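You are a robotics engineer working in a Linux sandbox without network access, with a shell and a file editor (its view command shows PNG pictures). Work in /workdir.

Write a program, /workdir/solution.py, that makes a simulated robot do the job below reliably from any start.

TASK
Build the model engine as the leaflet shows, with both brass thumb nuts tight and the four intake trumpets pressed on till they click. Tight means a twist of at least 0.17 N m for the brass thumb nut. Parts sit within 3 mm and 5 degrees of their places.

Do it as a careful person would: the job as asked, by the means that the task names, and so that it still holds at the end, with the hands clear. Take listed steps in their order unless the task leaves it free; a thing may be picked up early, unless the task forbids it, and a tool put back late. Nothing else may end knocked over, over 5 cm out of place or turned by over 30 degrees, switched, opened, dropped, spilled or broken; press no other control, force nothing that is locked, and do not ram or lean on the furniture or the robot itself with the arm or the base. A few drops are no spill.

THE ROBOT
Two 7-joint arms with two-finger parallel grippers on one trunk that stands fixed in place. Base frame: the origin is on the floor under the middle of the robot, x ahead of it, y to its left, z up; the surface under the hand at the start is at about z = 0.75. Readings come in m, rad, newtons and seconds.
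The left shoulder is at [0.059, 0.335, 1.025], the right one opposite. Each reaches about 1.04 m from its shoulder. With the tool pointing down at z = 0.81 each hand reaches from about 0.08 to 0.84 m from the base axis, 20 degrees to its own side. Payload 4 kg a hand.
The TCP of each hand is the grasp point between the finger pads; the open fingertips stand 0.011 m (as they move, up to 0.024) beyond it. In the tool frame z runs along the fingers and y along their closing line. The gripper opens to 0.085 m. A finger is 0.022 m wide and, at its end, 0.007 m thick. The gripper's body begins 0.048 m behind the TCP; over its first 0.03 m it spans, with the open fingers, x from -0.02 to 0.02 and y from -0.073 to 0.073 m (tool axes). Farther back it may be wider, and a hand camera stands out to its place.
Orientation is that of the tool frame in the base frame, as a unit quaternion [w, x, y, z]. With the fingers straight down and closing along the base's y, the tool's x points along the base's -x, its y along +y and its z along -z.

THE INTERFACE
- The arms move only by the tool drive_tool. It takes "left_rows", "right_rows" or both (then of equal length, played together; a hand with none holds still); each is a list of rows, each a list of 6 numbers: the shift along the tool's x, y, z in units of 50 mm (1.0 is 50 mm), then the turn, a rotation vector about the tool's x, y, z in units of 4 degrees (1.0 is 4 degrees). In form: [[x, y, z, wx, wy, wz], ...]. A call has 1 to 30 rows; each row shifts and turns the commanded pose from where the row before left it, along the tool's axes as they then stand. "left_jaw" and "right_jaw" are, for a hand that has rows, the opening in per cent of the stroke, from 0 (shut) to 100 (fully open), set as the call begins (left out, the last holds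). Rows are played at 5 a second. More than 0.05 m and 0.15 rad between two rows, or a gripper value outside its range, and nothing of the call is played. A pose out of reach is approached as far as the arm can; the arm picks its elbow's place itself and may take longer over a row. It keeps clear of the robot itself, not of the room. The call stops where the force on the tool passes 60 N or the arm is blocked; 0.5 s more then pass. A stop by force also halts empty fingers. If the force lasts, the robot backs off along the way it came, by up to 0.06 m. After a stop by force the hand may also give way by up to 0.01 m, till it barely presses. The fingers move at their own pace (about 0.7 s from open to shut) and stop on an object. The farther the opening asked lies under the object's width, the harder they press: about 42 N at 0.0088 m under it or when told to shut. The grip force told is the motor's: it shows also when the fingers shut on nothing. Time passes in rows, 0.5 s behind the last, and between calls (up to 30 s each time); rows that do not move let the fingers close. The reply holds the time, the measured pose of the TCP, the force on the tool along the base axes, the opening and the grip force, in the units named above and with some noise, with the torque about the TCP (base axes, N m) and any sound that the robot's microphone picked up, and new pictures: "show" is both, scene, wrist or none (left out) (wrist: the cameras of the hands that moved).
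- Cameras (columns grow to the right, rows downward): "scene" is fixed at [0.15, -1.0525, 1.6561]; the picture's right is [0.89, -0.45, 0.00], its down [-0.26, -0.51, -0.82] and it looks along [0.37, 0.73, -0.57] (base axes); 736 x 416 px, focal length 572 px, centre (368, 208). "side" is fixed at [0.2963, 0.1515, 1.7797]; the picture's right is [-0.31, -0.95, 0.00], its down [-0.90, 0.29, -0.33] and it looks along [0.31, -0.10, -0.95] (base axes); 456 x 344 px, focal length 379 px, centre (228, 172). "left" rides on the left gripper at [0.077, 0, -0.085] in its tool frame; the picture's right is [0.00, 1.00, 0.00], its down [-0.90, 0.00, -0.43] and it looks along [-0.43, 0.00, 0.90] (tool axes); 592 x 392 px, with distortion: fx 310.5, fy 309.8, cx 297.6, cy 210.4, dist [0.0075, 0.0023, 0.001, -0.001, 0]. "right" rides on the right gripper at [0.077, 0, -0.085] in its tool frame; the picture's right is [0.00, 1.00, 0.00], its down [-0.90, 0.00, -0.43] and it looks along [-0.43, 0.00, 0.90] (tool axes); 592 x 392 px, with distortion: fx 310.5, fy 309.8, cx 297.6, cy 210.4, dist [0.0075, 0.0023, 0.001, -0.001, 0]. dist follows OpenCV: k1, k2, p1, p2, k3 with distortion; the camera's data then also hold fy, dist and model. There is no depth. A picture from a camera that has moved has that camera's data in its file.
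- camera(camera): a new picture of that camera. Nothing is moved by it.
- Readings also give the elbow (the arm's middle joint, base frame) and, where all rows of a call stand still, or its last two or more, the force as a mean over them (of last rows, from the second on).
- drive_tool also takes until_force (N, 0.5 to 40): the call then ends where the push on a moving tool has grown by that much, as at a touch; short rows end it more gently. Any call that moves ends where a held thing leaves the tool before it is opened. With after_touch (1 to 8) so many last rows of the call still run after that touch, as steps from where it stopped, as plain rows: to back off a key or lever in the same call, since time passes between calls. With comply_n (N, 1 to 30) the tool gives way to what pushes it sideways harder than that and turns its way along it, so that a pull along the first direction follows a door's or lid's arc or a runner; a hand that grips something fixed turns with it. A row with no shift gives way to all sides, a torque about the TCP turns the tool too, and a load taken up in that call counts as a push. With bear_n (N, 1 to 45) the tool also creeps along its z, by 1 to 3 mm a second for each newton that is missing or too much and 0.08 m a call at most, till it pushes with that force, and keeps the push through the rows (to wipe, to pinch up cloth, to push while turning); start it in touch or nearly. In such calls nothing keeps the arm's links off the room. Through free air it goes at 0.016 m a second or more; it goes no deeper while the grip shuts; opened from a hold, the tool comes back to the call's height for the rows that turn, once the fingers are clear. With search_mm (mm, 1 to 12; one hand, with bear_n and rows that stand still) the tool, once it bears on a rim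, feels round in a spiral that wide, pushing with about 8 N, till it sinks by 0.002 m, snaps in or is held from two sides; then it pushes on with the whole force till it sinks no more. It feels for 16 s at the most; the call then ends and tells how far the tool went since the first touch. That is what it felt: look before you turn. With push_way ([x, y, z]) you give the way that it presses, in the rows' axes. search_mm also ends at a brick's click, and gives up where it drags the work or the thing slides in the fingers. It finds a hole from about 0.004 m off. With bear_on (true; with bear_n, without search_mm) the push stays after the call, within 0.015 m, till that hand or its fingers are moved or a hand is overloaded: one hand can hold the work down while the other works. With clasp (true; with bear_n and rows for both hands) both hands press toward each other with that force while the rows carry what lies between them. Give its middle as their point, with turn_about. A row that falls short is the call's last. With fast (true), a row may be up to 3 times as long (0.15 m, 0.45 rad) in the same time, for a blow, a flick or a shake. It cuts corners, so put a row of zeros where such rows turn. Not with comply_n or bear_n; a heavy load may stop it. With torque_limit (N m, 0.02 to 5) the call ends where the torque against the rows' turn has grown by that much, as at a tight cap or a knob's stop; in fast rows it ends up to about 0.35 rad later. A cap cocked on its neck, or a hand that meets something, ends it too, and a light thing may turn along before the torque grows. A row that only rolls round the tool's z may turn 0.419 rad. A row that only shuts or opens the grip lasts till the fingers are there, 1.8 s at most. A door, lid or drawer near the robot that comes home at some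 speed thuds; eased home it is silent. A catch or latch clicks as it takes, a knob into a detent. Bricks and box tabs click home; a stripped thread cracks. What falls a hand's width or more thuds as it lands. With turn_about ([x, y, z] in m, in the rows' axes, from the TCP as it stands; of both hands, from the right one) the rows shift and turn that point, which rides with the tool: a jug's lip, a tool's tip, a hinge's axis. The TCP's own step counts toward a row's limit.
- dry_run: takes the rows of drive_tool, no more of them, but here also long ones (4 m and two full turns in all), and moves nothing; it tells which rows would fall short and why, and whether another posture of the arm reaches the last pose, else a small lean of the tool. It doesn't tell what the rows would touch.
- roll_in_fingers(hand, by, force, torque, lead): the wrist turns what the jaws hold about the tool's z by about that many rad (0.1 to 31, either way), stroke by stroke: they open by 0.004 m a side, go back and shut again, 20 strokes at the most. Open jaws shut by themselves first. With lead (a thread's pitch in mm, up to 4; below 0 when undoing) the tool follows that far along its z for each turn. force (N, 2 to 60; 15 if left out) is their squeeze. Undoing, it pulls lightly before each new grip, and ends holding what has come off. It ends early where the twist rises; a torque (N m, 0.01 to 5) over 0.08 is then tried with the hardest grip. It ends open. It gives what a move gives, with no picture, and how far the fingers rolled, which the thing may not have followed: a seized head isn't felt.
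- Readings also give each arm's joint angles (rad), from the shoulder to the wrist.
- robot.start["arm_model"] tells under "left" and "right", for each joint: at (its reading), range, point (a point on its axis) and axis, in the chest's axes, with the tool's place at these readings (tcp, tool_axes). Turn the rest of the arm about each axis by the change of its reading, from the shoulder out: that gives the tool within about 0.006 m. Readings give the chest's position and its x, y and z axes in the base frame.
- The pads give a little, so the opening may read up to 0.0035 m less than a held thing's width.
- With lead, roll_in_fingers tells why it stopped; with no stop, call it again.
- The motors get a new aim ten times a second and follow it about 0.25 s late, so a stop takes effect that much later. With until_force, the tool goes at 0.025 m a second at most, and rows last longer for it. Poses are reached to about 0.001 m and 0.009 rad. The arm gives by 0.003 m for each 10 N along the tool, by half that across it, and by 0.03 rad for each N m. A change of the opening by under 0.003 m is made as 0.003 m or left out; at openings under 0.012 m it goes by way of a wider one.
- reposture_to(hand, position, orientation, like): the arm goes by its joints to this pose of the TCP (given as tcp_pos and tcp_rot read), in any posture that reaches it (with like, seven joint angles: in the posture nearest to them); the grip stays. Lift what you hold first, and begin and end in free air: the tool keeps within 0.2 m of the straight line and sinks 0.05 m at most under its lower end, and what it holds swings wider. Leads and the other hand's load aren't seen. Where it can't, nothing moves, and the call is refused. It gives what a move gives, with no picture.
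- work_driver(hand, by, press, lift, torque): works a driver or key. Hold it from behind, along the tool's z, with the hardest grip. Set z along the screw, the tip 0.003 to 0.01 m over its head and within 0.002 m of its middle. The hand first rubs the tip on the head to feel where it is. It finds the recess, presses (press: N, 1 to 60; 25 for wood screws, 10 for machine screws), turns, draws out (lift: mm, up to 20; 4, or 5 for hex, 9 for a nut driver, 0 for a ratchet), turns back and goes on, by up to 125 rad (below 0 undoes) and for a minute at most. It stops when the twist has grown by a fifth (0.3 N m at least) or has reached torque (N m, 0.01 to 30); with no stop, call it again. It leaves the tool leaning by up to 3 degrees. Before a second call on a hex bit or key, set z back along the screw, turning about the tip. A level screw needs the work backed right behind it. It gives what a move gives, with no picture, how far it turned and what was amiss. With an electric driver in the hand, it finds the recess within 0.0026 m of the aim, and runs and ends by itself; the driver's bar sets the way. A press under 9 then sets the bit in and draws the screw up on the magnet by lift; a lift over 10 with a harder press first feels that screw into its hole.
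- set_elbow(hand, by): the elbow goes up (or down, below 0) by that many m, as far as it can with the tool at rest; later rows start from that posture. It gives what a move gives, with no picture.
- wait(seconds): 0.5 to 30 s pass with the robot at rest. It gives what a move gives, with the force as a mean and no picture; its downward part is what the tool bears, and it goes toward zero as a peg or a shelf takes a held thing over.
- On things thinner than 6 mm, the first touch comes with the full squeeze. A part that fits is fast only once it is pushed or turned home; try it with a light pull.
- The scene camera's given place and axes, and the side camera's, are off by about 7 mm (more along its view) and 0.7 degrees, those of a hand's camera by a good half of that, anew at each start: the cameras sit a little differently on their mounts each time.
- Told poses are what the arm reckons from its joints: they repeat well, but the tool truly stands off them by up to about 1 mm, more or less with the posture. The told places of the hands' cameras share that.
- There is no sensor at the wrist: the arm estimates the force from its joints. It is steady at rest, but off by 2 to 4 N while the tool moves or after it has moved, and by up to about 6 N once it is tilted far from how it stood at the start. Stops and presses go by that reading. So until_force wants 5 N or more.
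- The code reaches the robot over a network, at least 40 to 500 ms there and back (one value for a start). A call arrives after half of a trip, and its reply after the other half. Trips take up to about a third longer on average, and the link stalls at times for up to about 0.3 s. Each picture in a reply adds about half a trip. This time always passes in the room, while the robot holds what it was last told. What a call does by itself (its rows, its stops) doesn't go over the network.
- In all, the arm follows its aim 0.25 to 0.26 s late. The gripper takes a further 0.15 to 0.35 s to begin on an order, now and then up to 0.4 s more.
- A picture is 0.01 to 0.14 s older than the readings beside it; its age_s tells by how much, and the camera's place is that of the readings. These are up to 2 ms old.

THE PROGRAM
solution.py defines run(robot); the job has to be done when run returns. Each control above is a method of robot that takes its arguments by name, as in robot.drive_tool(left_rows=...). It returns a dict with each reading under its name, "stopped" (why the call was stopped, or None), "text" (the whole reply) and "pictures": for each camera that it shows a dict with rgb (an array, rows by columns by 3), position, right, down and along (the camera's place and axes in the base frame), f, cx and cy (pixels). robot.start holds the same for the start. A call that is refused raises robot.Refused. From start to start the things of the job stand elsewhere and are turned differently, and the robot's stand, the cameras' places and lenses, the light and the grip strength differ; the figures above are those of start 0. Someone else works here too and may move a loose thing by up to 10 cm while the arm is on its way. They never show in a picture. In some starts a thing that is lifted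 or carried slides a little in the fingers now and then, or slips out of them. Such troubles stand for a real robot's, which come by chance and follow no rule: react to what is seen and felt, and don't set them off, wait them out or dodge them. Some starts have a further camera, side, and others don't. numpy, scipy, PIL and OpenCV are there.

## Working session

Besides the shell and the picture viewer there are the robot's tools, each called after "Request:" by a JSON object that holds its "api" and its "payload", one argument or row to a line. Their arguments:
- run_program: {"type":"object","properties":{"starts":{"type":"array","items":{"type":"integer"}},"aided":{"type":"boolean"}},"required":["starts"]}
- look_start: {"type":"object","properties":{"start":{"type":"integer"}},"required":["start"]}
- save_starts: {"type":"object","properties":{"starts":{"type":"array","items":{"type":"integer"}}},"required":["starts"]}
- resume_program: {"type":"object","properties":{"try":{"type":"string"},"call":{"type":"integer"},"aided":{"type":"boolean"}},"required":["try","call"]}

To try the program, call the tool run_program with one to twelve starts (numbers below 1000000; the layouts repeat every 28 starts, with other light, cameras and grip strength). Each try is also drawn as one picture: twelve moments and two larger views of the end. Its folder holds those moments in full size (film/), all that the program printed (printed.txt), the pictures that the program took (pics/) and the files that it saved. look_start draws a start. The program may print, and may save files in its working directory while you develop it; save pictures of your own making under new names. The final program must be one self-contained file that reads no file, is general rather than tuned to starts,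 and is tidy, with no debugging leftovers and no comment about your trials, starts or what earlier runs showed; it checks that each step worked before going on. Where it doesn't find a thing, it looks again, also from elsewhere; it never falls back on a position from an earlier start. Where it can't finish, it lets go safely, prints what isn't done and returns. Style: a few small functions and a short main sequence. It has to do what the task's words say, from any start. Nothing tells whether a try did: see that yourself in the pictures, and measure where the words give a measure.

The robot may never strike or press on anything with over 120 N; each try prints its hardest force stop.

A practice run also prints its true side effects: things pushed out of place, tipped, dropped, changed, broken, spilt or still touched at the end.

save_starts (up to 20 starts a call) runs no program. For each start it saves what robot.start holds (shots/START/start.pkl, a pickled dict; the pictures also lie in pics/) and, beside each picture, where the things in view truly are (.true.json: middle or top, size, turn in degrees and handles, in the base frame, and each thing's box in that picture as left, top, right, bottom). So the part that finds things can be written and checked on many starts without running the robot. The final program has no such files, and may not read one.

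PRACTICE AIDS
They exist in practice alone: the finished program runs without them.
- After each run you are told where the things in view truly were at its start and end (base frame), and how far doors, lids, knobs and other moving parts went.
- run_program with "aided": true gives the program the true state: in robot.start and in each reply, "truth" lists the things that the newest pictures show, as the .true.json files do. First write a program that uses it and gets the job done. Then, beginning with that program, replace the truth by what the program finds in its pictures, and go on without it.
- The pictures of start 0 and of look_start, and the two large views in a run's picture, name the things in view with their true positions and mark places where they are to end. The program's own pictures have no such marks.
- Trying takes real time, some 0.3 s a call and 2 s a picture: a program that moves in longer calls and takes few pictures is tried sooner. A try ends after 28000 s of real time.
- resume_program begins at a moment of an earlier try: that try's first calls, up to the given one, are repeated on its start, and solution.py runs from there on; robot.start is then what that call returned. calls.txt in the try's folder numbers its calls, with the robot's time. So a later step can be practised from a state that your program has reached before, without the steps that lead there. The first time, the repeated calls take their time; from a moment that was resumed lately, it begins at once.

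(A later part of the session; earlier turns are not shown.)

View /workdir/runs/043_start168850/film.png

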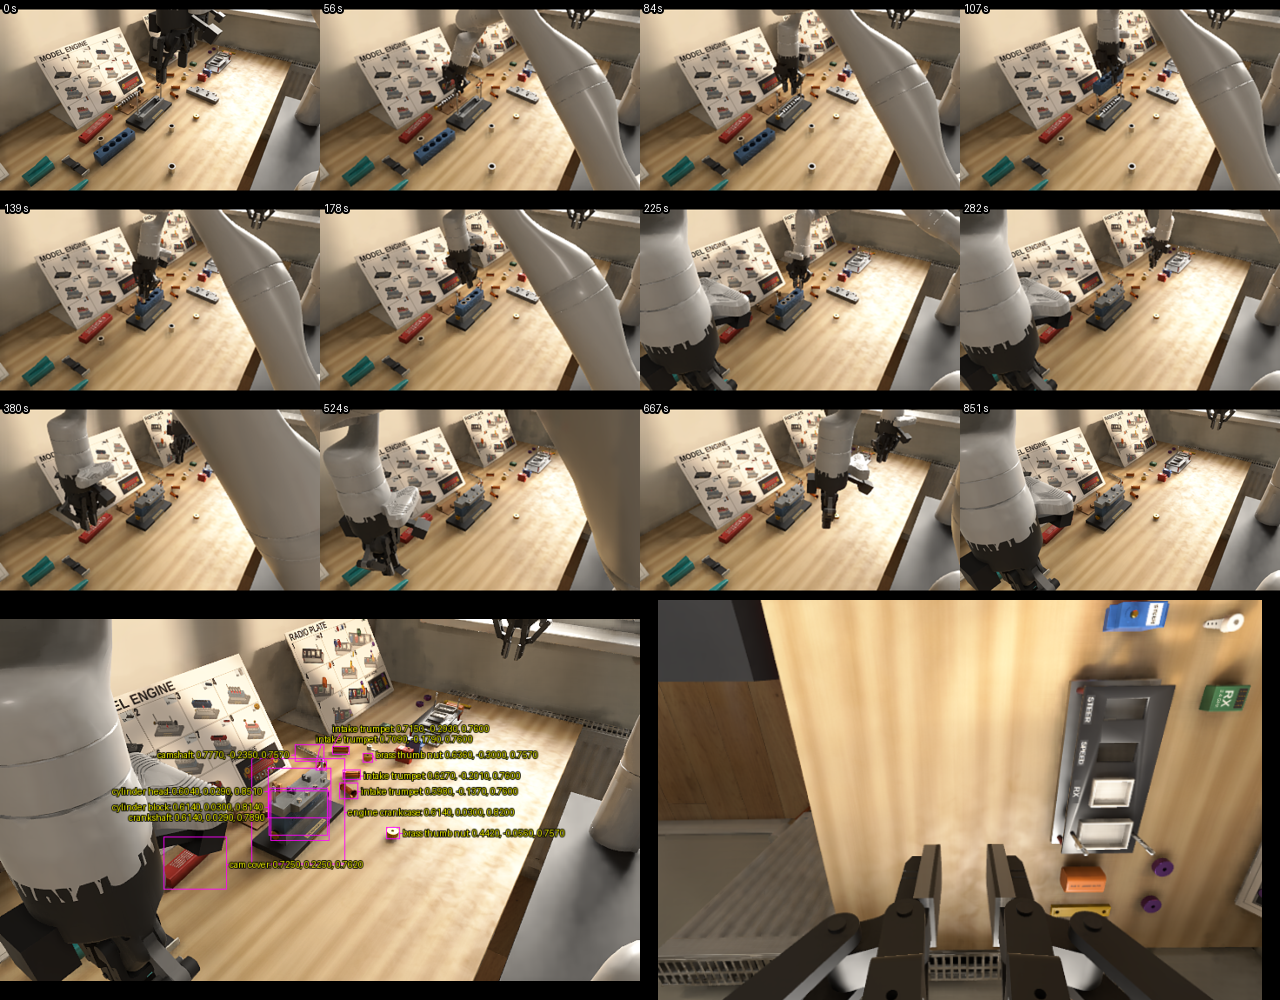

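```bash
cd /workdir; ls runs/043_start168850/pics | grep png | tr '\n' ' '; sed -n 120,200p runs/043_start168850/calls.txt | tr '\n' ';'
```

```text
000_left.png 000_right.png 000_scene.png 000_side.png 003_left.png 003_right.png 004_left.png 004_right.png 006_left.png 006_right.png 007_left.png 007_right.png 008_left.png 008_right.png 010_left.png 010_right.png 014_left.png 021_left.png 025_left.png 033_left.png 036_left.png 046_left.png 050_left.png 060_left.png 062_left.png 069_left.png 073_left.png 081_left.png 083_left.png 089_left.png 093_left.png 100_left.png 103_left.png 109_left.png 112_left.png 120_left.png 124_right.png 132_right.png 134_right.png 142_right.png 144_right.png 149_right.png 152_right.png 161_right.png 163_right.png 168_left.png 168_right.png 169_left.png 169_right.png 170_left.png 170_right.png 172_left.png 172_right.png 173_left.png 173_right.png 174_left.png 174_right.png 179_right.png 190_left.png 190_right.png 191_left.png 191_right.png 192_left.png 192_right.png 193_left.png 193_right.png 194_left.png 194_right.png 195_left.png 195_right.png 199_left.png 199_right.png 200_left.png 200_right.png 201_left.png 201_right.png 202_left.png 202_right.png 203_left.png 203_right.png 204_left.png 204_right.png 209_left.png 221_left.png 221_right.png 222_left.png 222_right.png 223_left.png 223_right.png 224_left.png 224_right.png 225_left.png 225_right.png 226_left.png 226_right.png 229_left.png 229_right.png 230_left.png 230_right.png 232_left.png 232_right.png 233_left.png 233_right.png 234_left.png 234_right.png 235_left.png 235_right.png 240_left.png 247_left.png 247_right.png 249_left.png 249_right.png 250_left.png 250_right.png 251_left.png 251_right.png 252_left.png 252_right.png 253_left.png 253_right.png 256_left.png 256_right.png 257_left.png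 257_right.png 258_left.png 258_right.png 259_left.png 259_right.png 260_left.png 260_right.png 261_left.png 261_right.png 265_left.png 265_right.png 266_left.png 266_right.png 267_left.png 267_right.png 268_left.png 268_right.png 269_left.png 269_right.png 270_left.png 270_right.png 275_left.png 279_left.png 279_right.png 280_left.png 280_right.png 281_left.png 281_right.png 282_left.png 282_right.png 283_left.png 283_right.png 284_left.png 284_right.png 287_left.png 287_right.png 288_left.png 288_right.png 290_left.png 290_right.png 291_left.png 291_right.png 292_left.png 292_right.png 293_left.png 293_right.png 296_left.png 296_right.png 297_left.png 297_right.png 298_left.png 298_right.png 299_left.png 299_right.png 300_left.png 300_right.png 301_left.png 301_right.png 306_left.png 314_left.png 314_right.png 315_left.png 315_right.png 316_left.png 316_right.png 317_left.png 317_right.png 318_left.png 318_right.png 319_left.png 319_right.png 323_left.png 323_right.png 324_left.png 324_right.png 325_left.png 325_right.png 326_left.png 326_right.png 327_left.png 327_right.png 328_left.png 328_right.png 331_left.png 331_right.png 332_left.png 332_right.png 333_left.png 333_right.png 334_left.png 334_right.png 335_left.png 335_right.png 336_left.png 336_right.png 341_right.png 120 252.6 s drive_tool;121 254.0 s drive_tool;122 255.5 s drive_tool;123 259.9 s drive_tool;124 261.4 s drive_tool;125 262.5 s drive_tool;126 263.7 s drive_tool;127 265.1 s drive_tool;128 266.1 s drive_tool;129 267.1 s drive_tool;130 268.1 s drive_tool;131 271.4 s drive_tool;132 272.4 s drive_tool;133 274.6 s drive_tool;134 276.3 s drive_tool;135 277.1 s dry_run;136 281.9 s drive_tool;137 283.5 s drive_tool;138 285.5 s drive_tool;139 286.5 s drive_tool;140 292.6 s drive_tool;141 295.9 s drive_tool;142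 299.0 s drive_tool;143 300.9 s drive_tool;144 304.0 s drive_tool;145 307.3 s drive_tool;146 341.4 s drive_tool;147 341.6 s dry_run;148 343.5 s drive_tool;149 350.3 s drive_tool;150 353.6 s drive_tool;151 354.6 s drive_tool;152 355.6 s drive_tool;153 356.6 s drive_tool;154 358.1 s drive_tool;155 359.4 s drive_tool;156 360.4 s drive_tool;157 362.2 s drive_tool;158 363.2 s drive_tool;159 366.9 s drive_tool;160 369.8 s drive_tool;161 372.2 s drive_tool;162 374.2 s drive_tool;163 377.4 s drive_tool;164 379.7 s drive_tool;165 381.0 s drive_tool;166 382.0 s drive_tool;167 384.1 s drive_tool;168 387.3 s drive_tool;169 389.9 s drive_tool;170 391.9 s drive_tool;171 395.1 s drive_tool;172 397.0 s drive_tool;173 431.0 s drive_tool;174 431.3 s dry_run;175 434.5 s drive_tool;176 441.3 s drive_tool;177 444.5 s drive_tool;178 445.7 s drive_tool;179 446.7 s drive_tool;180 447.7 s drive_tool;181 448.7 s drive_tool;182 450.4 s drive_tool;183 451.8 s drive_tool;184 453.5 s drive_tool;185 454.7 s drive_tool;186 455.7 s drive_tool;187 459.5 s drive_tool;188 462.9 s drive_tool;189 465.2 s drive_tool;190 467.9 s drive_tool;191 470.5 s drive_tool;192 473.1 s drive_tool;193 474.4 s drive_tool;194 475.4 s drive_tool;195 477.5 s drive_tool;196 480.1 s drive_tool;197 482.5 s drive_tool;198 484.6 s drive_tool;199 487.8 s drive_tool;200 489.6 s drive_tool;
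```

```bash
cd /workdir; ls; ls dev dev/src; wc -l dev/src/*.py; cat runs/043_start168850/printed.txt; ls runs/043_start168850/pics | head -80
```

```text
dev
pics
runs
shots
solution.py
start0
view
dev:
__pycache__
build.py
cache
cal0.pkl
calls.py
drop.py
e1.py
e2.py
e3.py
e4.py
ed.py
engine.py
ex.py
final_starts.txt
fit0.py
flip.py
log.py
m_2.py
m_3.py
m_4.py
m_all.py
m_case.py
mon.sh
mon.txt
mont.py
ov.py
pic.py
pics.py
poses.pkl
r4_0.txt
r4_1.txt
r4_2.txt
r4_3.txt
rec.py
redo.py
src
src_022
src_023
src_023b
src_023pre
src_029
src_030
src_031
src_033
src_033b
src_034
src_036
src_037
src_041
src_043
src_v1
stub.py
sv.py
sv2.py
t1.py
t_b1.py
t_b2.py
t_c1.py
t_cal.py
t_cal2.py
t_cal3.py
t_cam.py
t_cam2.py
t_cam3.py
t_cam4.py
t_camloc.py
t_carry.py
t_chroma.py
t_clut.py
t_col.py
t_cov.py
t_crop.py
t_d1.py
t_dim.py
t_edge.py
t_f0.py
t_f1.py
t_f2.py
t_f3.py
t_f4.py
t_f5.py
t_f6.py
t_f7.py
t_find.py
t_grip.py
t_hang.py
t_hem.py
t_j.py
t_j2.py
t_lay.py
t_leaf.py
t_lin.py
t_loc.py
t_m2.py
t_m3.py
t_mem.py
t_mock.py
t_n1.py
t_n2.py
t_off.py
t_p1.py
t_p2.py
t_p3.py
t_pin.py
t_pin2.py
t_pin3.py
t_plan.py
t_plan2.py
t_plan3.py
t_plan4.py
t_plan5.py
t_r1.py
t_r2.py
t_r3.py
t_r4.py
t_r5.py
t_rest0.py
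t_rest1.py
t_rest2.py
t_rest3.py
t_rest4.py
t_s1.py
t_s2.py
t_s3.py
t_s4.py
t_s5.py
t_s6.py
t_s7.py
t_s8.py
t_show.py
t_slip.py
t_smoke.py
t_spot.py
t_v.py
t_x.py
tab.py
truthtab.py
tv.py
two.sh
wedge.py
x_pin.py
xp.py

dev/src:
1_shapes.py
2_vision.py
3_parts.py
4_hands.py
5_plan.py
6_shop.py
7_work.py
  317 dev/src/1_shapes.py
  299 dev/src/2_vision.py
  187 dev/src/3_parts.py
  194 dev/src/4_hands.py
  121 dev/src/5_plan.py
  296 dev/src/6_shop.py
  284 dev/src/7_work.py
 1698 total
Trouble: the camshaft is not where it was
Trouble: the camshaft had to be pushed out of a tight spot
Trouble: the camshaft had to be pushed out of a tight spot
Trouble: the camshaft had to be pushed out of a tight spot
Trouble: the left hand did not get where it was sent
Trouble: the camshaft had to be pushed out of a tight spot
Trouble: the right hand did not get where it was sent
Not done: camshaft, cam cover, thumb nut, thumb nut, intake trumpet, intake trumpet, intake trumpet, intake trumpet
000_left.json
000_left.png
000_right.json
000_right.png
000_scene.json
000_scene.png
000_side.json
000_side.png
003_left.json
003_left.png
003_right.json
003_right.png
004_left.json
004_left.png
004_right.json
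004_right.png
006_left.json
006_left.png
006_right.json
006_right.png
007_left.json
007_left.png
007_right.json
007_right.png
008_left.json
008_left.png
008_right.json
008_right.png
010_left.json
010_left.png
010_right.json
010_right.png
014_left.json
014_left.png
021_left.json
021_left.png
025_left.json
025_left.png
033_left.json
033_left.png
036_left.json
036_left.png
046_left.json
046_left.png
050_left.json
050_left.png
060_left.json
060_left.png
062_left.json
062_left.png
069_left.json
069_left.png
073_left.json
073_left.png
081_left.json
081_left.png
083_left.json
083_left.png
089_left.json
089_left.png
093_left.json
093_left.png
100_left.json
100_left.png
103_left.json
103_left.png
109_left.json
109_left.png
112_left.json
112_left.png
120_left.json
120_left.png
124_right.json
124_right.png
132_right.json
132_right.png
134_right.json
134_right.png
142_right.json
142_right.png
```

```bash
cd /workdir/dev; cat src/6_shop.py
```

```text
# ---------------------------------------------------------------- the bench

SURVEY = ((430, 360, 0, 85), (430, 100, 0, 17), (560, 100, 0, 85),  # the left hand's x, y, tilt and opening
          (680, 100, 12, 47), (680, 360, 12, 85), (560, 360, 0, 17))
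SWEEPS = (((0, 0), 0), ((-70, 110), 30), ((-70, -110), 30), ((-140, 0), 0))  # its offsets and turns
FOUND = 0.22  # the least match at which a part counts as seen


@dataclass
class Perch:
    """A part that is put on the engine but not yet known to be home."""
    hand: Hand
    part: Part
    tool: np.ndarray        # where the hand lets go of it, in the crankcase's frame
    is_fast: bool
    off: np.ndarray = None  # the step from its seat to where it last showed


class Bench:
    """The two hands, and what is known of the engine and of the parts on the table."""

    def __init__(self, robot):
        self.robot = robot
        self.hands = [Hand(robot, "left"), Hand(robot, "right")]
        self.todo = list(STEPS)
        self.built = Kind("engine", crankcase(), turned(frame(), 3))  # as far as it stands
        self.engine, self.loose, self.clutter = None, [], np.zeros((0, 3))
        self.is_known = False                # whether these still hold
        self.first = None                    # the first views that showed every part, and the things in them
        self.fallen = None                   # the kind of part that may have fallen since
        self.perch, self.botched = None, []  # the last are the tool's poses at picks that failed

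    def sweep(self, offset=(0, 0), yaw=0):
        """Pictures of the whole bench, taken with both hands side by side."""
        views = []
        for x, y, tilt, opening in SURVEY:
            routes = [hand.route(frame(x + offset[0], y + offset[1] - 230 * (1 + hand.side), CRUISE - 5, pitch=-tilt)
                                 @ frame(yaw=-yaw * hand.side) @ DOWN) for hand in self.hands]
            count = max(map(len, routes)) + 1
            for first in range(0, count, 30):
                order = {"show": "wrist"} if first + 30 >= count else {}
                for hand, route in zip(self.hands, routes):
                    poses = (route + route[-1:] * count)[first:min(count, first + 30)]
                    order |= hand.order(poses, None if hand.part else opening)
                reply = self.robot.drive_tool(**order)
                for hand in self.hands:
                    hand.note(reply)
            for hand in self.hands:
                hand.aim = hand.pose
                if hand.part:
                    hand.view.blockers.append((hand.part.kind.shape, hand.view.tool @ hand.grip.held))
                views.append(hand.view)
        return views

    def calibrate(self, views):
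        own = [[view for view in views if view.hand is hand] for hand in self.hands]
        for hand, its in zip(self.hands, own):
            hand.wood = np.median([view.hue()[::4, ::4] for view in its], axis=(0, 1, 2))
            find_mount(hand, its)
        case = candidates({self.built: 1}, PlanView(views, BENCH))[0][1]
        for some in (*own, views):
            pose = fit(self.built.shape, case.pose, some)
            calibrate(some, self.built.shape, frame(*pose[:2, 3], TABLE, heading(pose[:3, 0])))

    def doubt(self, part, found):
        """What speaks against a find: a camshaft in mid-air, or a look-alike that the first views showed there."""
        doubt = 0.15 * (part.kind is CAMSHAFT and part.floats(found))
        if self.first and all(apart(part.pose, pose) > 25 for _, pose in self.first[1]):
            doubt += np.clip(match(part.shape, part.pose, *self.first), 0, 1 if part.lie.fallen else 0.2)
        return doubt

    def on_engine(self, views):
        """(match, part) for the places on the engine to which the part that is due may have fallen."""
        step, (x, y, z), engine = self.todo[0], self.engine.pose[:3, 3], [(self.built.shape, self.engine.pose)]
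        for level in (PLINTH, step.level):
            plan = PlanView(views, (x - 170, x + 170, y - 170, y + 170), engine, z + level)
            for score, part in candidates({step.kind: 2}, plan, fallen=step.kind):
                if not part.floats([self.engine]) and apart(part.pose, self.seat(step)) > 10:
                    yield max(score, likeness(part.shape, part.pose, views, engine) - 0.2), part

    def locate(self, views):
        """Finds the engine and the loose parts in the views, the large ones first."""
        wanted = Counter([self.built, REST] + [step.kind for step in self.todo])
        wanted -= Counter(hand.part.kind for hand in self.hands if hand.part)
        found, shapes, self.fallen = [], [], self.first and self.todo[0].kind
        for kinds in ((self.built, BLOCK, COVER), (HEAD,), (CRANKSHAFT,), (REST,), (CAMSHAFT, TRUMPET, LINER, NUT)):
            plan = PlanView(views, BENCH, list(shapes))
            rated = candidates({kind: wanted[kind] for kind in kinds if wanted[kind]}, plan, self.loose, self.fallen)
            rated += self.on_engine(views) if self.fallen in kinds and wanted[self.fallen] else []
            rated = [(score - self.doubt(part, found), part) for score, part in rated if score > FOUND]
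            for score, part in sorted(rated, key=lambda entry: -entry[0] - (entry[1].kind is self.built)):
                if wanted[part.kind] and score > FOUND and part.is_clear_of(found):
                    found.append(part)
                    shapes.append((part.kind.shape, part.pose))
                    wanted[part.kind] -= 1
        if not self.first and set(+wanted) <= {REST}:
            self.first = list(views), shapes
        self.is_known = not wanted[self.built]
        self.engine = next((part for part in found if part.kind is self.built), self.engine)
        self.loose = [part for part in found if part.kind is not self.built]
        self.clutter = PlanView(views, BENCH, shapes).clutter()

    def survey(self, sweeps=1):
        """Looks over the bench so many times, and more often while the next step lacks something."""
        views = []
        for count, (offset, yaw) in enumerate(SWEEPS, 1):
            for hand in self.hands:
                hand.withdraw()
            views += self.sweep(offset, yaw)
            if self.hands[0].mount is MOUNT:
                self.calibrate(views)
            if count >= sweeps:
                self.locate(views)
                if self.is_known and (self.perch or self.parts(self.todo[0].kind)):
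                    return
        raise Trouble(f"the {(self.todo[0].kind if self.is_known else self.built).name} is nowhere in sight")

    def parts(self, kind):
        """The part in hand, or else the loose ones of this kind."""
        return [hand.part for hand in self.hands if hand.part] or [part for part in self.loose if part.kind is kind]

    def has_all(self, kind):
        return len(self.parts(kind)) >= sum(step.kind is kind for step in self.todo)

    def things(self, but=()):
        return [(part.kind.shape, part.pose) for part in [self.engine, *self.loose] if part not in but]

    def cloud(self, but=()):
        return np.vstack([self.clutter] + [moved(pose, shape.skin) for shape, pose in self.things(but)])

    def takes(self, parts):
        """(cost, part, hand, grip, turn) for the ways to have one of these parts in hand."""
        ways = [(0, hand.part, hand, hand.grip, None) for hand in self.hands if hand.part in parts]
        for part in [] if ways else parts:
            for cost, hand, grip, turn in ways_to_take(self.hands, part, self.cloud([part])):
                ways.append((cost + self.wariness(part.pose @ turn @ inv(grip.held)), part, hand, grip, turn))
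        return ways

    def wariness(self, pick):
        """A cost for each pick that has failed at this place, and more if it was much like this one."""
        return sum(10 + max(0, 12 - norm(as_step(inv(botched) @ pick)) / 2)
                   for botched in self.botched if apart(botched, pick) < 40)

    def ways_out(self, part, least):
        """Plans, cheapest first, that push a part out of a spot where taking it costs at least so much."""
        if least < CRAMPED or not (part.kind.ends and part.lie.yaws) or part.floats([self.engine]):
            return []
        found = [replace(plan, cost=plan.cost + self.wariness(plan.pick))
                 for plan in pushes(self.hands, part, self.cloud([part]))]
        return sorted((plan for plan in found if plan.cost < least + 10), key=lambda plan: plan.cost)

    @property
    def rests(self):
        return [part for part in self.loose if part.kind is REST]

    def may_snag(self, part):
        """Whether the part is a crankshaft that lies askew with a post of its rest between its webs."""
        offs = [moved(inv(part.pose) @ rest.pose, REST.shape.skin) for rest in self.rests]
        return part.kind is CRANKSHAFT and part.pose[2, 3] > TABLE + 16 and all(
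            ((abs(off[:, 0]) < 53) & (norm(off[:, 1:], axis=1) < 13)).any() for off in offs)

    def seat(self, step):
        return self.engine.pose @ frame(*step.seat)

    def seating(self, step):
        """The step's seat as a target."""
        seats, cloud = frame(*step.seat) @ step.kind.twins, self.cloud(self.parts(step.kind))

        @lru_cache(None)
        def put(hand, grip):
            tools = self.engine.pose @ shifted(seats, short_of_seat(step, grip, seats[0]) * Z) @ inv(grip.held)
            return effort(hand, tools, grip.width + 6, cloud) if grip.final else (np.inf, 0)

        return Target(self.engine.pose @ seats, put)

    def stagings(self, kind, lie, onward):
        """The best few targets at which to put a part down so, for its way to one of the onward targets."""
        cloud, rated = self.cloud(), []
        for part in (Part(kind, lie, place) for place in clear_places(kind, lie, cloud)):
            if kind is self.todo[0].kind or not self.hemmed_in(part):
                rated += transfers(self.takes([part]), onward)[:1]

        def target(plan):
            goals = plan.part.pose @ kind.twins
            return Target(goals, lru_cache(None)(lambda hand, grip: effort(
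                hand, goals @ inv(grip.held), grip.opening, cloud, plan.cost + REGRIP)), lie)

        return [target(plan) for plan in sorted(rated, key=lambda plan: plan.cost)[:8]]

    def hemmed_in(self, part):
        """Whether the engine, as it grows, will stand in the way of the hand that takes this part."""
        if part.kind is REST or apart(part.pose, self.engine.pose) > 170:
            return False
        grown, cloud, then = self.built.shape, self.cloud([part]), part
        for step in takewhile(lambda step: step.kind is not part.kind, self.todo):
            grown = grown.joined(step.kind.shape, step.seat)
        if part.kind is CAMSHAFT and part.pose[2, 3] < TABLE + 17:  # off its rest, it may yet roll nearer
            x, y = part.pose[:2, 3] + (self.engine.pose - part.pose)[:2, 3] * 20 / apart(part.pose, self.engine.pose)
            then = replace(part, pose=frame(x, y, TABLE, heading(part.pose[:3, 0])) @ part.kind.lies[0].pose)
        later = easiest(ways_to_take(self.hands, then, np.r_[cloud, moved(self.engine.pose, grown.skin)]))
        return later > easiest(ways_to_take(self.hands, part, cloud)) + 8

    def plans(self, parts, is_thorough=False):
        """Plans, cheapest first, that bring one of these parts of a kind nearer to its seat."""
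        step = next(step for step in self.todo if step.kind is parts[0].kind)
        takes, targets, is_due = self.takes(parts), [self.seating(step)], step is self.todo[0]
        for count, lie in enumerate(step.kind.lies[:step.kind.stages]):
            bar = (REGRIP + 6) * count + 18
            if is_thorough or all(plan.cost > bar for plan in transfers(takes, targets)):
                targets += self.stagings(step.kind, lie, targets)
        if not is_due:
            return transfers(takes, targets[1:])
        return self.ways_out(parts[0], easiest(takes)) + transfers(takes, targets)

    def other(self, hand):
        return self.hands[hand is self.hands[0]]

    def choose(self, step):
        """The cheapest plan that the arm can follow; the other hand is parked for it.
        Parts that the engine would hem in are moved away before it grows."""
        asks = [(self.parts(step.kind), False), (self.parts(step.kind), True)]
        if step.kind is BLOCK and not any(hand.part for hand in self.hands):
            asks[:0] = [([part], True) for part in self.loose if self.hemmed_in(part)]
        for plan in (plan for ask in asks for plan in self.plans(*ask)[:20]):
            hand = plan.hand
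            self.other(hand).park()
            fetch = [] if hand.part else [hand.high(plan.pick), backed(plan.pick, 55), plan.pick, hand.high(plan.pick)]
            if hand.can_follow(hand.high(hand.pose), *fetch, hand.high(plan.place), plan.place):
                return plan
        raise Trouble(f"the {step.kind.name} is out of reach")

    def spot(self, part, view):
        """Finds a part on the table anew in a close view, and returns how much that changed its pose."""
        before, others = part.pose, self.things([part])
        (x, y), reach = before[:2, 3], 25 + abs(part.shape.skin).max()
        plan = PlanView([view], (x - reach, x + reach, y - reach, y + reach), others)
        as_before = shifted(before, (-x, -y, -TABLE)), range(-12, 13, 2) if len(part.lie.yaws) > 1 else [0]
        guesses = [(0.1, part.lie, pose) for pose in [before] + plan.search(part.shape, *as_before, 3)]
        for lie in (lie for lie in part.kind.lies if part.kind is self.fallen or not lie.fallen):
            guesses += [(0, lie, pose) for pose in plan.search(lie.fallen or part.kind.shape, lie.pose, lie.yaws, 2)]
        found = []
        for lead, lie, guess in guesses:
            shape = lie.fallen or part.kind.shape
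            pose = fit(shape, guess, [view], ON_TABLE, others, np.eye(4), (5, 3, 2, 2))
            score = max(match(shape, pose, [view], others), likeness(shape, pose, [view], others) - 0.2)
            found += [(score + lead, lie, pose)] * bool(score > FOUND + shape.bonus / 2)
        if not found:
            raise Trouble(f"the {part.kind.name} is not where it was")
        _, part.lie, part.pose = max(found, key=lambda entry: entry[0])
        return norm(as_step(inv(before) @ part.pose))

    def tool_at(self, hand, seat, height):
        """The tool's pose with the part in hand over its seat, at this height."""
        return self.engine.pose @ shifted(seat, (height - seat[2, 3]) * Z) @ inv(hand.grip.held)

    def check_held(self, view):
        """Refits the part in hand, which may have slid or swung in the fingers."""
        hand, shape = view.hand, view.hand.part.kind.shape
        slides = [frame(z=z) for z in (0, 5, 10, -5)]
        slides += [slide for by in both(1) for slide in (frame(6 * by), frame(pitch=8 * by), frame(roll=10 * by))]
        guesses = [view.tool @ slide @ hand.grip.held for slide in slides]
        score, pose = best_fit(shape, guesses, [view], (0.7, 0.5, 2, 1, 2, 0.5), axes=view.tool)
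        if score > 0.22:
            hand.grip = replace(hand.grip, held=inv(view.tool) @ pose)
        view.blockers.append((shape, view.tool @ hand.grip.held))

    def check_engine(self, views, others=()):
        pose = fit(self.built.shape, self.engine.pose, views, (5, 5, 0.7, 0.1, 0.1, 2), others)
        if likeness(self.built.shape, pose, views, others) < 0.15:
            raise Trouble("the engine is not where it was")
        self.engine.pose = pose

    def check(self, views):
        self.check_held(views[-1])
        self.check_engine(views)

    def misfit(self, step):
        """How far off its seat the perched part shows, in tolerances: infinite if it does not show there."""
        shape, view, offsets = step.kind.shape, self.perch.hand.view, [frame(z=z) for z in (0, 5, 10)]
        if step.kind in (CRANKSHAFT, CAMSHAFT):  # a shaft may ride on the walls or saddles, at one end or both
            offsets += [frame(x, 0, z, pitch=pitch) for x in range(-20, 21, 4) if x
                        for z, pitch in ((10, -7), (7, 5), (6, 0), (16, 0))]
        self.check_engine([view], [(shape, self.seat(step))])
        others = [(self.built.shape, shifted(self.engine.pose, -2 * Z))]
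        score, pose = best_fit(shape, self.seat(step) @ offsets, [view], (1, 1, 6, 1, 2, 1), others)
        wrong = view.miscolour(step.face, pose) if step.face else [0]
        self.perch.off = as_step(inv(self.seat(step)) @ pose)
        is_there = score > 0.33 - 0.35 * shape.bonus and sum(wrong) < len(wrong) / 2
        return max(abs(self.perch.off) / (3, 3, 3.5, 9, 5, 5)) if is_there else np.inf

    def count_done(self, step):
        self.built.shape = self.built.shape.joined(step.kind.shape, step.seat)
        self.todo.remove(step)
        self.perch = None
```

```bash
cd /workdir/dev; cat src/7_work.py
```

```text
# ---------------------------------------------------------------- the work

PROUD = {NUT: 6.4, TRUMPET: 2}  # how far above its seat a part rests before it is turned or pressed home
TIGHT, TIGHT_ENOUGH = 0.27, 0.19  # N m: the twist asked for, and the least at which the fingers may slip


def rock_free(bench, hand):
    """Levels the crankshaft in hand and rocks it as it rises, to shed its rest. Puts both back if they stick."""
    shaft = hand.aim @ hand.grip.held
    yaw, _, roll = Rotation.from_matrix(shaft[:3, :3]).as_euler("ZYX", degrees=True)
    for height in (14, 14, 14, 14, 30, 30, 30, 30):
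        swings = [frame(*shaft[:3, 3] + height * Z, yaw, 0, roll + by) for by in (0, 14, -14, 14, -14, 0)]
        hand.go(*swings @ inv(hand.grip.held))
    hand.rise(25, look=True)
    bench.check_held(hand.view)
    for rest in bench.rests:
        hung = hand.view.tool @ hand.grip.held @ ROLLS @ inv(shaft) @ rest.pose
        standing, hanging = (best_fit(REST.shape, poses, [hand.view], (3,) * 6)[0] for poses in ([rest.pose], hung))
        if hanging > standing + 0.15:
            set_down(bench, hand, hand.part.pose, hand.part.lie)
            raise Trouble("the crankshaft is jammed on its rest")


def come_down(bench, hand, tool, kind):
    """Lowers the open fingers round a part. For the thin camshaft they feel for the table; where one of
    them lands on the plate of the shafts' rest, they close in and roll the shaft aside, off the plate's edge."""
    deeper = 5 * (kind is CAMSHAFT)
    tool = backed(tool, -deeper)
    hand.settle(backed(tool, 55 + deeper), 1.5)
    left = hand.lower(tool[2, 3], way=upward(tool))
    away = -1 if any((inv(tool) @ rest.pose)[1, 3] > 0 for rest in bench.rests) else 1
    for by in (0, 4, 4, -12, -4):
        if deeper and 1 < left - deeper < 6:
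            tool = tool @ frame(y=by * away)
            hand.ease()
            hand.drive([backed(tool, left + 1)], 14)
            left = hand.lower(tool[2, 3], way=upward(tool))
    if left > deeper + 4:
        raise Trouble(f"the hand met something on its way to the {kind.name}")
    hand.ease()
    hand.settle(backed(tool, left * (left > 1.5)), 0.8)


def pinch(hand, part, grip):
    """Shuts the fingers on a part."""
    hand.jaws(grip.width - 12)
    if abs(hand.width - grip.width) > 4:
        hand.jaws(max(hand.width, grip.width) + grip.spare)
        raise Trouble(f"the fingers did not find the {part.kind.name}")
    hand.part, hand.grip = part, grip


def approach(plan):
    """Brings the hand over the plan's part; the last of the way by feel, if there is little room."""
    hand, options = plan.hand, {"opening": plan.grip.opening}
    if plan.is_cramped:
        hand.travel(hand.high(plan.pick), **options)
        options["until_force"] = 20
    hand.travel(backed(plan.pick, 55), look=True, **options)


def shove(bench, plan):
    """Pushes the plan's part along the table with the shut fingers."""
    hand, way = plan.hand, (plan.goal - plan.part.pose)[:3, 3]
    approach(plan)
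    come_down(bench, hand, plan.pick, plan.part.kind)
    hand.drive(hand.line(way + 12 * way / norm(way), 8), until_force=8)
    hand.rise(55)
    raise Trouble(f"the {plan.part.kind.name} had to be pushed out of a tight spot")


def take(bench, plan):
    """Picks the plan's part up, unless it has moved so far that it needs another plan."""
    hand, part = plan.hand, plan.part
    approach(plan)
    if bench.spot(part, hand.view) > 8:
        return
    come_down(bench, hand, plan.pick, part.kind)
    held = inv(hand.pose) @ plan.pick @ plan.grip.held
    held[1, 3] = plan.grip.held[1, 3]
    pinch(hand, part, replace(plan.grip, held=held))
    part.pose = part.pose @ plan.turn
    bench.loose.remove(part)
    if bench.may_snag(part):
        rock_free(bench, hand)
    hand.rise(55)


def take_back(bench, step):
    """Picks the perched part up again from beside its seat."""
    perch, hand = bench.perch, bench.perch.hand
    tool = bench.engine.pose @ shifted(perch.tool, (*perch.off[:2], max(0, perch.off[2] - 12)))
    hand.go(backed(tool, 45), opening=hand.grip.opening)
    hand.settle(backed(tool, 25), 1)
    hand.lower(tool[2, 3], way=upward(tool))
    pinch(hand, perch.part, replace(hand.grip, held=inv(hand.pose) @ bench.seat(step) @ nudge(perch.off)))
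    hand.rise(55)
    bench.perch = None


def let_go(hand, spare=None):
    """Opens the fingers, lifts the hand off and takes a picture of what it leaves."""
    hand.ease()
    hand.part = None
    hand.jaws(hand.grip.width + (spare or hand.grip.spare))
    hand.rise(60, look=True)


def set_down(bench, hand, goal, lie):
    """Puts the part in hand down on the table, by feel."""
    part = hand.part
    hand.carry(shifted(goal, 35 * Z) @ inv(hand.grip.held), bench.engine.pose, look=True)
    bench.check_held(hand.view)
    tool = goal @ inv(hand.grip.held)
    hand.settle(shifted(tool, 25 * Z), 1.5)
    if hand.lower(tool[2, 3] - 2, 6) > 10:
        raise Trouble(f"the {part.kind.name} met something as it was put down")
    part.lie, part.pose = lie, max(goal @ part.kind.twins, key=lambda pose: pose[2, :3] @ lie.pose[2, :3])
    bench.loose.append(part)
    let_go(hand)


def line_up(bench, hand, step, seat):
    """Brings the part in hand just over its seat, looking at it and at the engine on the way."""
    clear = OVER_STUDS + 6 - step.kind.shape.skin[:, 2].min()
    hover = bench.tool_at(hand, seat, clear)
    hand.carry(min((hover @ frame(y=y) for y in both(step.aside)), key=hand.strain), bench.engine.pose, look=True)
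    views = [hand.view]
    bench.check(views)
    hand.settle(bench.tool_at(hand, seat, clear), 1)
    if hand.lower(bench.tool_at(hand, seat, step.entry)[2, 3]) > 2.5:
        set_down(bench, hand, hand.part.pose, hand.part.lie)
        raise Trouble(f"the {step.kind.name} met something on its way down")
    return views


def sink(hand, height, force):
    """Lowers the part in hand for as long as it yields; returns how far above the TCP's height it ends."""
    left = np.inf
    for _ in range(4):
        before, left = left, hand.lower(height, force)
        hand.ease()
        if left < 5 or left > before - 1:
            break
    return left


def feed(bench, hand, step, seat, views):
    """Lowers the part into its seat, or as near to it as the fingers can go."""
    drop = short_of_seat(step, hand.grip, seat)
    goal, beyond = seat[2, 3] + drop + PROUD.get(step.kind, 0), 0 if drop else 3
    for offset in ((0, 0), *step.nudges):
        hand.drive([hand.aim], look=True)
        bench.check(views + [hand.view])
        hand.settle(bench.tool_at(hand, shifted(seat, (*offset, 0)), step.entry))
        left = sink(hand, bench.tool_at(hand, seat, goal - beyond)[2, 3], step.force) - beyond
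        if left < 3:
            return
        hand.drive(hand.line((step.entry - goal - left) * Z, 8), until_force=12)
    hand.grip = replace(hand.grip, final=False)
    raise Trouble(f"the {step.kind.name} does not go into its seat")


def press(bench, perch):
    """Bears down on the perched part with the fingertips, till it clicks or the push is firm."""
    hand, tool = perch.hand, bench.engine.pose @ perch.tool
    hand.go(backed(tool, 45), opening=hand.grip.width - 10)
    hand.settle(backed(tool, 45), 0.8)
    hand.clicked = False
    hand.lower(tool[2, 3], 8, upward(tool))
    for _ in range(10):
        if hand.clicked or hand.push > 36 or hand.pose[2, 3] < tool[2, 3] - 3:
            break
        hand.drive(hand.line(-3.5 * Z, 2))
    perch.is_fast |= hand.clicked or hand.push > 36
    hand.ease()
    hand.rise(30)
    hand.go(backed(tool, 60), opening=hand.grip.opening, look=True)


def tighten(bench, perch):
    """Runs the perched nut down its thread and tightens it."""
    hand, axis = perch.hand, frame(*(bench.engine.pose @ perch.tool)[:3, 3])
    tool = axis @ frame(yaw=hand.bearing(axis) + hand.side * np.mean(ROLL)) @ DOWN
    hand.go(backed(tool, 55), opening=hand.grip.opening)
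    come_down(bench, hand, tool, NUT)
    for _ in range(4):
        hand.note(bench.robot.roll_in_fingers(hand=hand.name, by=20, lead=1.0, torque=TIGHT))
        hand.aim = hand.pose
        if hand.reply["stopped"]:
            break
    why = hand.reply["stopped"] or ""
    twists = [float(twist) for twist in re.findall(r"about ([\d.]+) N m", why)]
    perch.is_fast = "rose to the torque" in why or max(twists, default=0) >= TIGHT_ENOUGH
    let_go(hand)


def look_over(bench, turn):
    """Takes a picture of the perched part, with the hand turned so."""
    hand, tool = bench.perch.hand, bench.engine.pose @ bench.perch.tool
    bench.other(hand).park()
    hand.travel(backed(tool, 60) @ frame(yaw=turn), opening=hand.grip.opening, look=True)


def secure(bench, step):
    """Drives the perched part home. The step is done once it is fast and a picture shows it in its seat."""
    perch = bench.perch
    for turn in (0, 15, -15):
        if turn:
            look_over(bench, turn)
        misfit = bench.misfit(step)
        is_beside = 1 < misfit < np.inf and norm(perch.off[:2]) > 2.5
        if (is_beside or misfit == np.inf) and bench.has_all(step.kind):
            bench.perch = None
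            return
        if is_beside:
            return take_back(bench, step)
        if misfit > 1 or not perch.is_fast:
            (tighten if step.kind is NUT else press)(bench, perch)
            misfit = bench.misfit(step)
        if misfit <= 1 and perch.is_fast:
            return bench.count_done(step)
    raise Trouble(f"the {step.kind.name} is not home in its seat")


def advance(bench, step):
    """Brings a part one move nearer to its seat."""
    plan = bench.choose(step)
    hand, seat = plan.hand, inv(bench.engine.pose) @ plan.goal
    if not hand.part:
        bench.botched.append(plan.pick)
        (take if plan.grip.width else shove)(bench, plan)
        bench.botched.pop()
    if not hand.part:
        return
    if plan.lie:
        return set_down(bench, hand, plan.goal, plan.lie)
    up = short_of_seat(step, plan.grip, seat) + PROUD.get(step.kind, 0)
    bench.perch = Perch(hand, hand.part, shifted(seat, up * Z) @ inv(plan.grip.held), step.kind not in PROUD)
    hand.clicked = False
    feed(bench, hand, step, seat, line_up(bench, hand, step, seat))
    bench.perch.is_fast |= step.kind is TRUMPET and hand.clicked
    let_go(hand, 7)


def complete(bench, step):
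    """Works at a step till it is done, with a fresh look after each trouble; returns whether it is."""
    troubles = 0
    for _ in range(30):
        try:
            if not bench.is_known or not (bench.perch or bench.parts(step.kind)):
                bench.survey(min(1 + troubles // 2, 3))
                if bench.perch:
                    look_over(bench, 0)
            (secure if bench.perch else advance)(bench, step)
        except (Trouble, bench.robot.Refused) as trouble:
            print(f"Trouble: {trouble}")
            bench.is_known, troubles = False, troubles + 1
            if bench.perch and bench.perch.hand.part:
                bench.perch = None
        if step not in bench.todo or troubles > 6:
            break
    return step not in bench.todo


def clear_away(bench):
    """Puts back what a hand still holds, and takes both hands off the work."""
    for hand in sorted(bench.hands, key=lambda hand: hand.part is not None):
        with suppress(Trouble, bench.robot.Refused):
            hand.withdraw()
            if hand.part:
                set_down(bench, hand, hand.part.pose, hand.part.lie)
            hand.park()


def run(robot):
    bench = Bench(robot)
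    for step in STEPS:
        if not complete(bench, step):
            break
    clear_away(bench)
    print("Not done: " + ", ".join(step.kind.name for step in bench.todo) if bench.todo else "The engine is built.")
```

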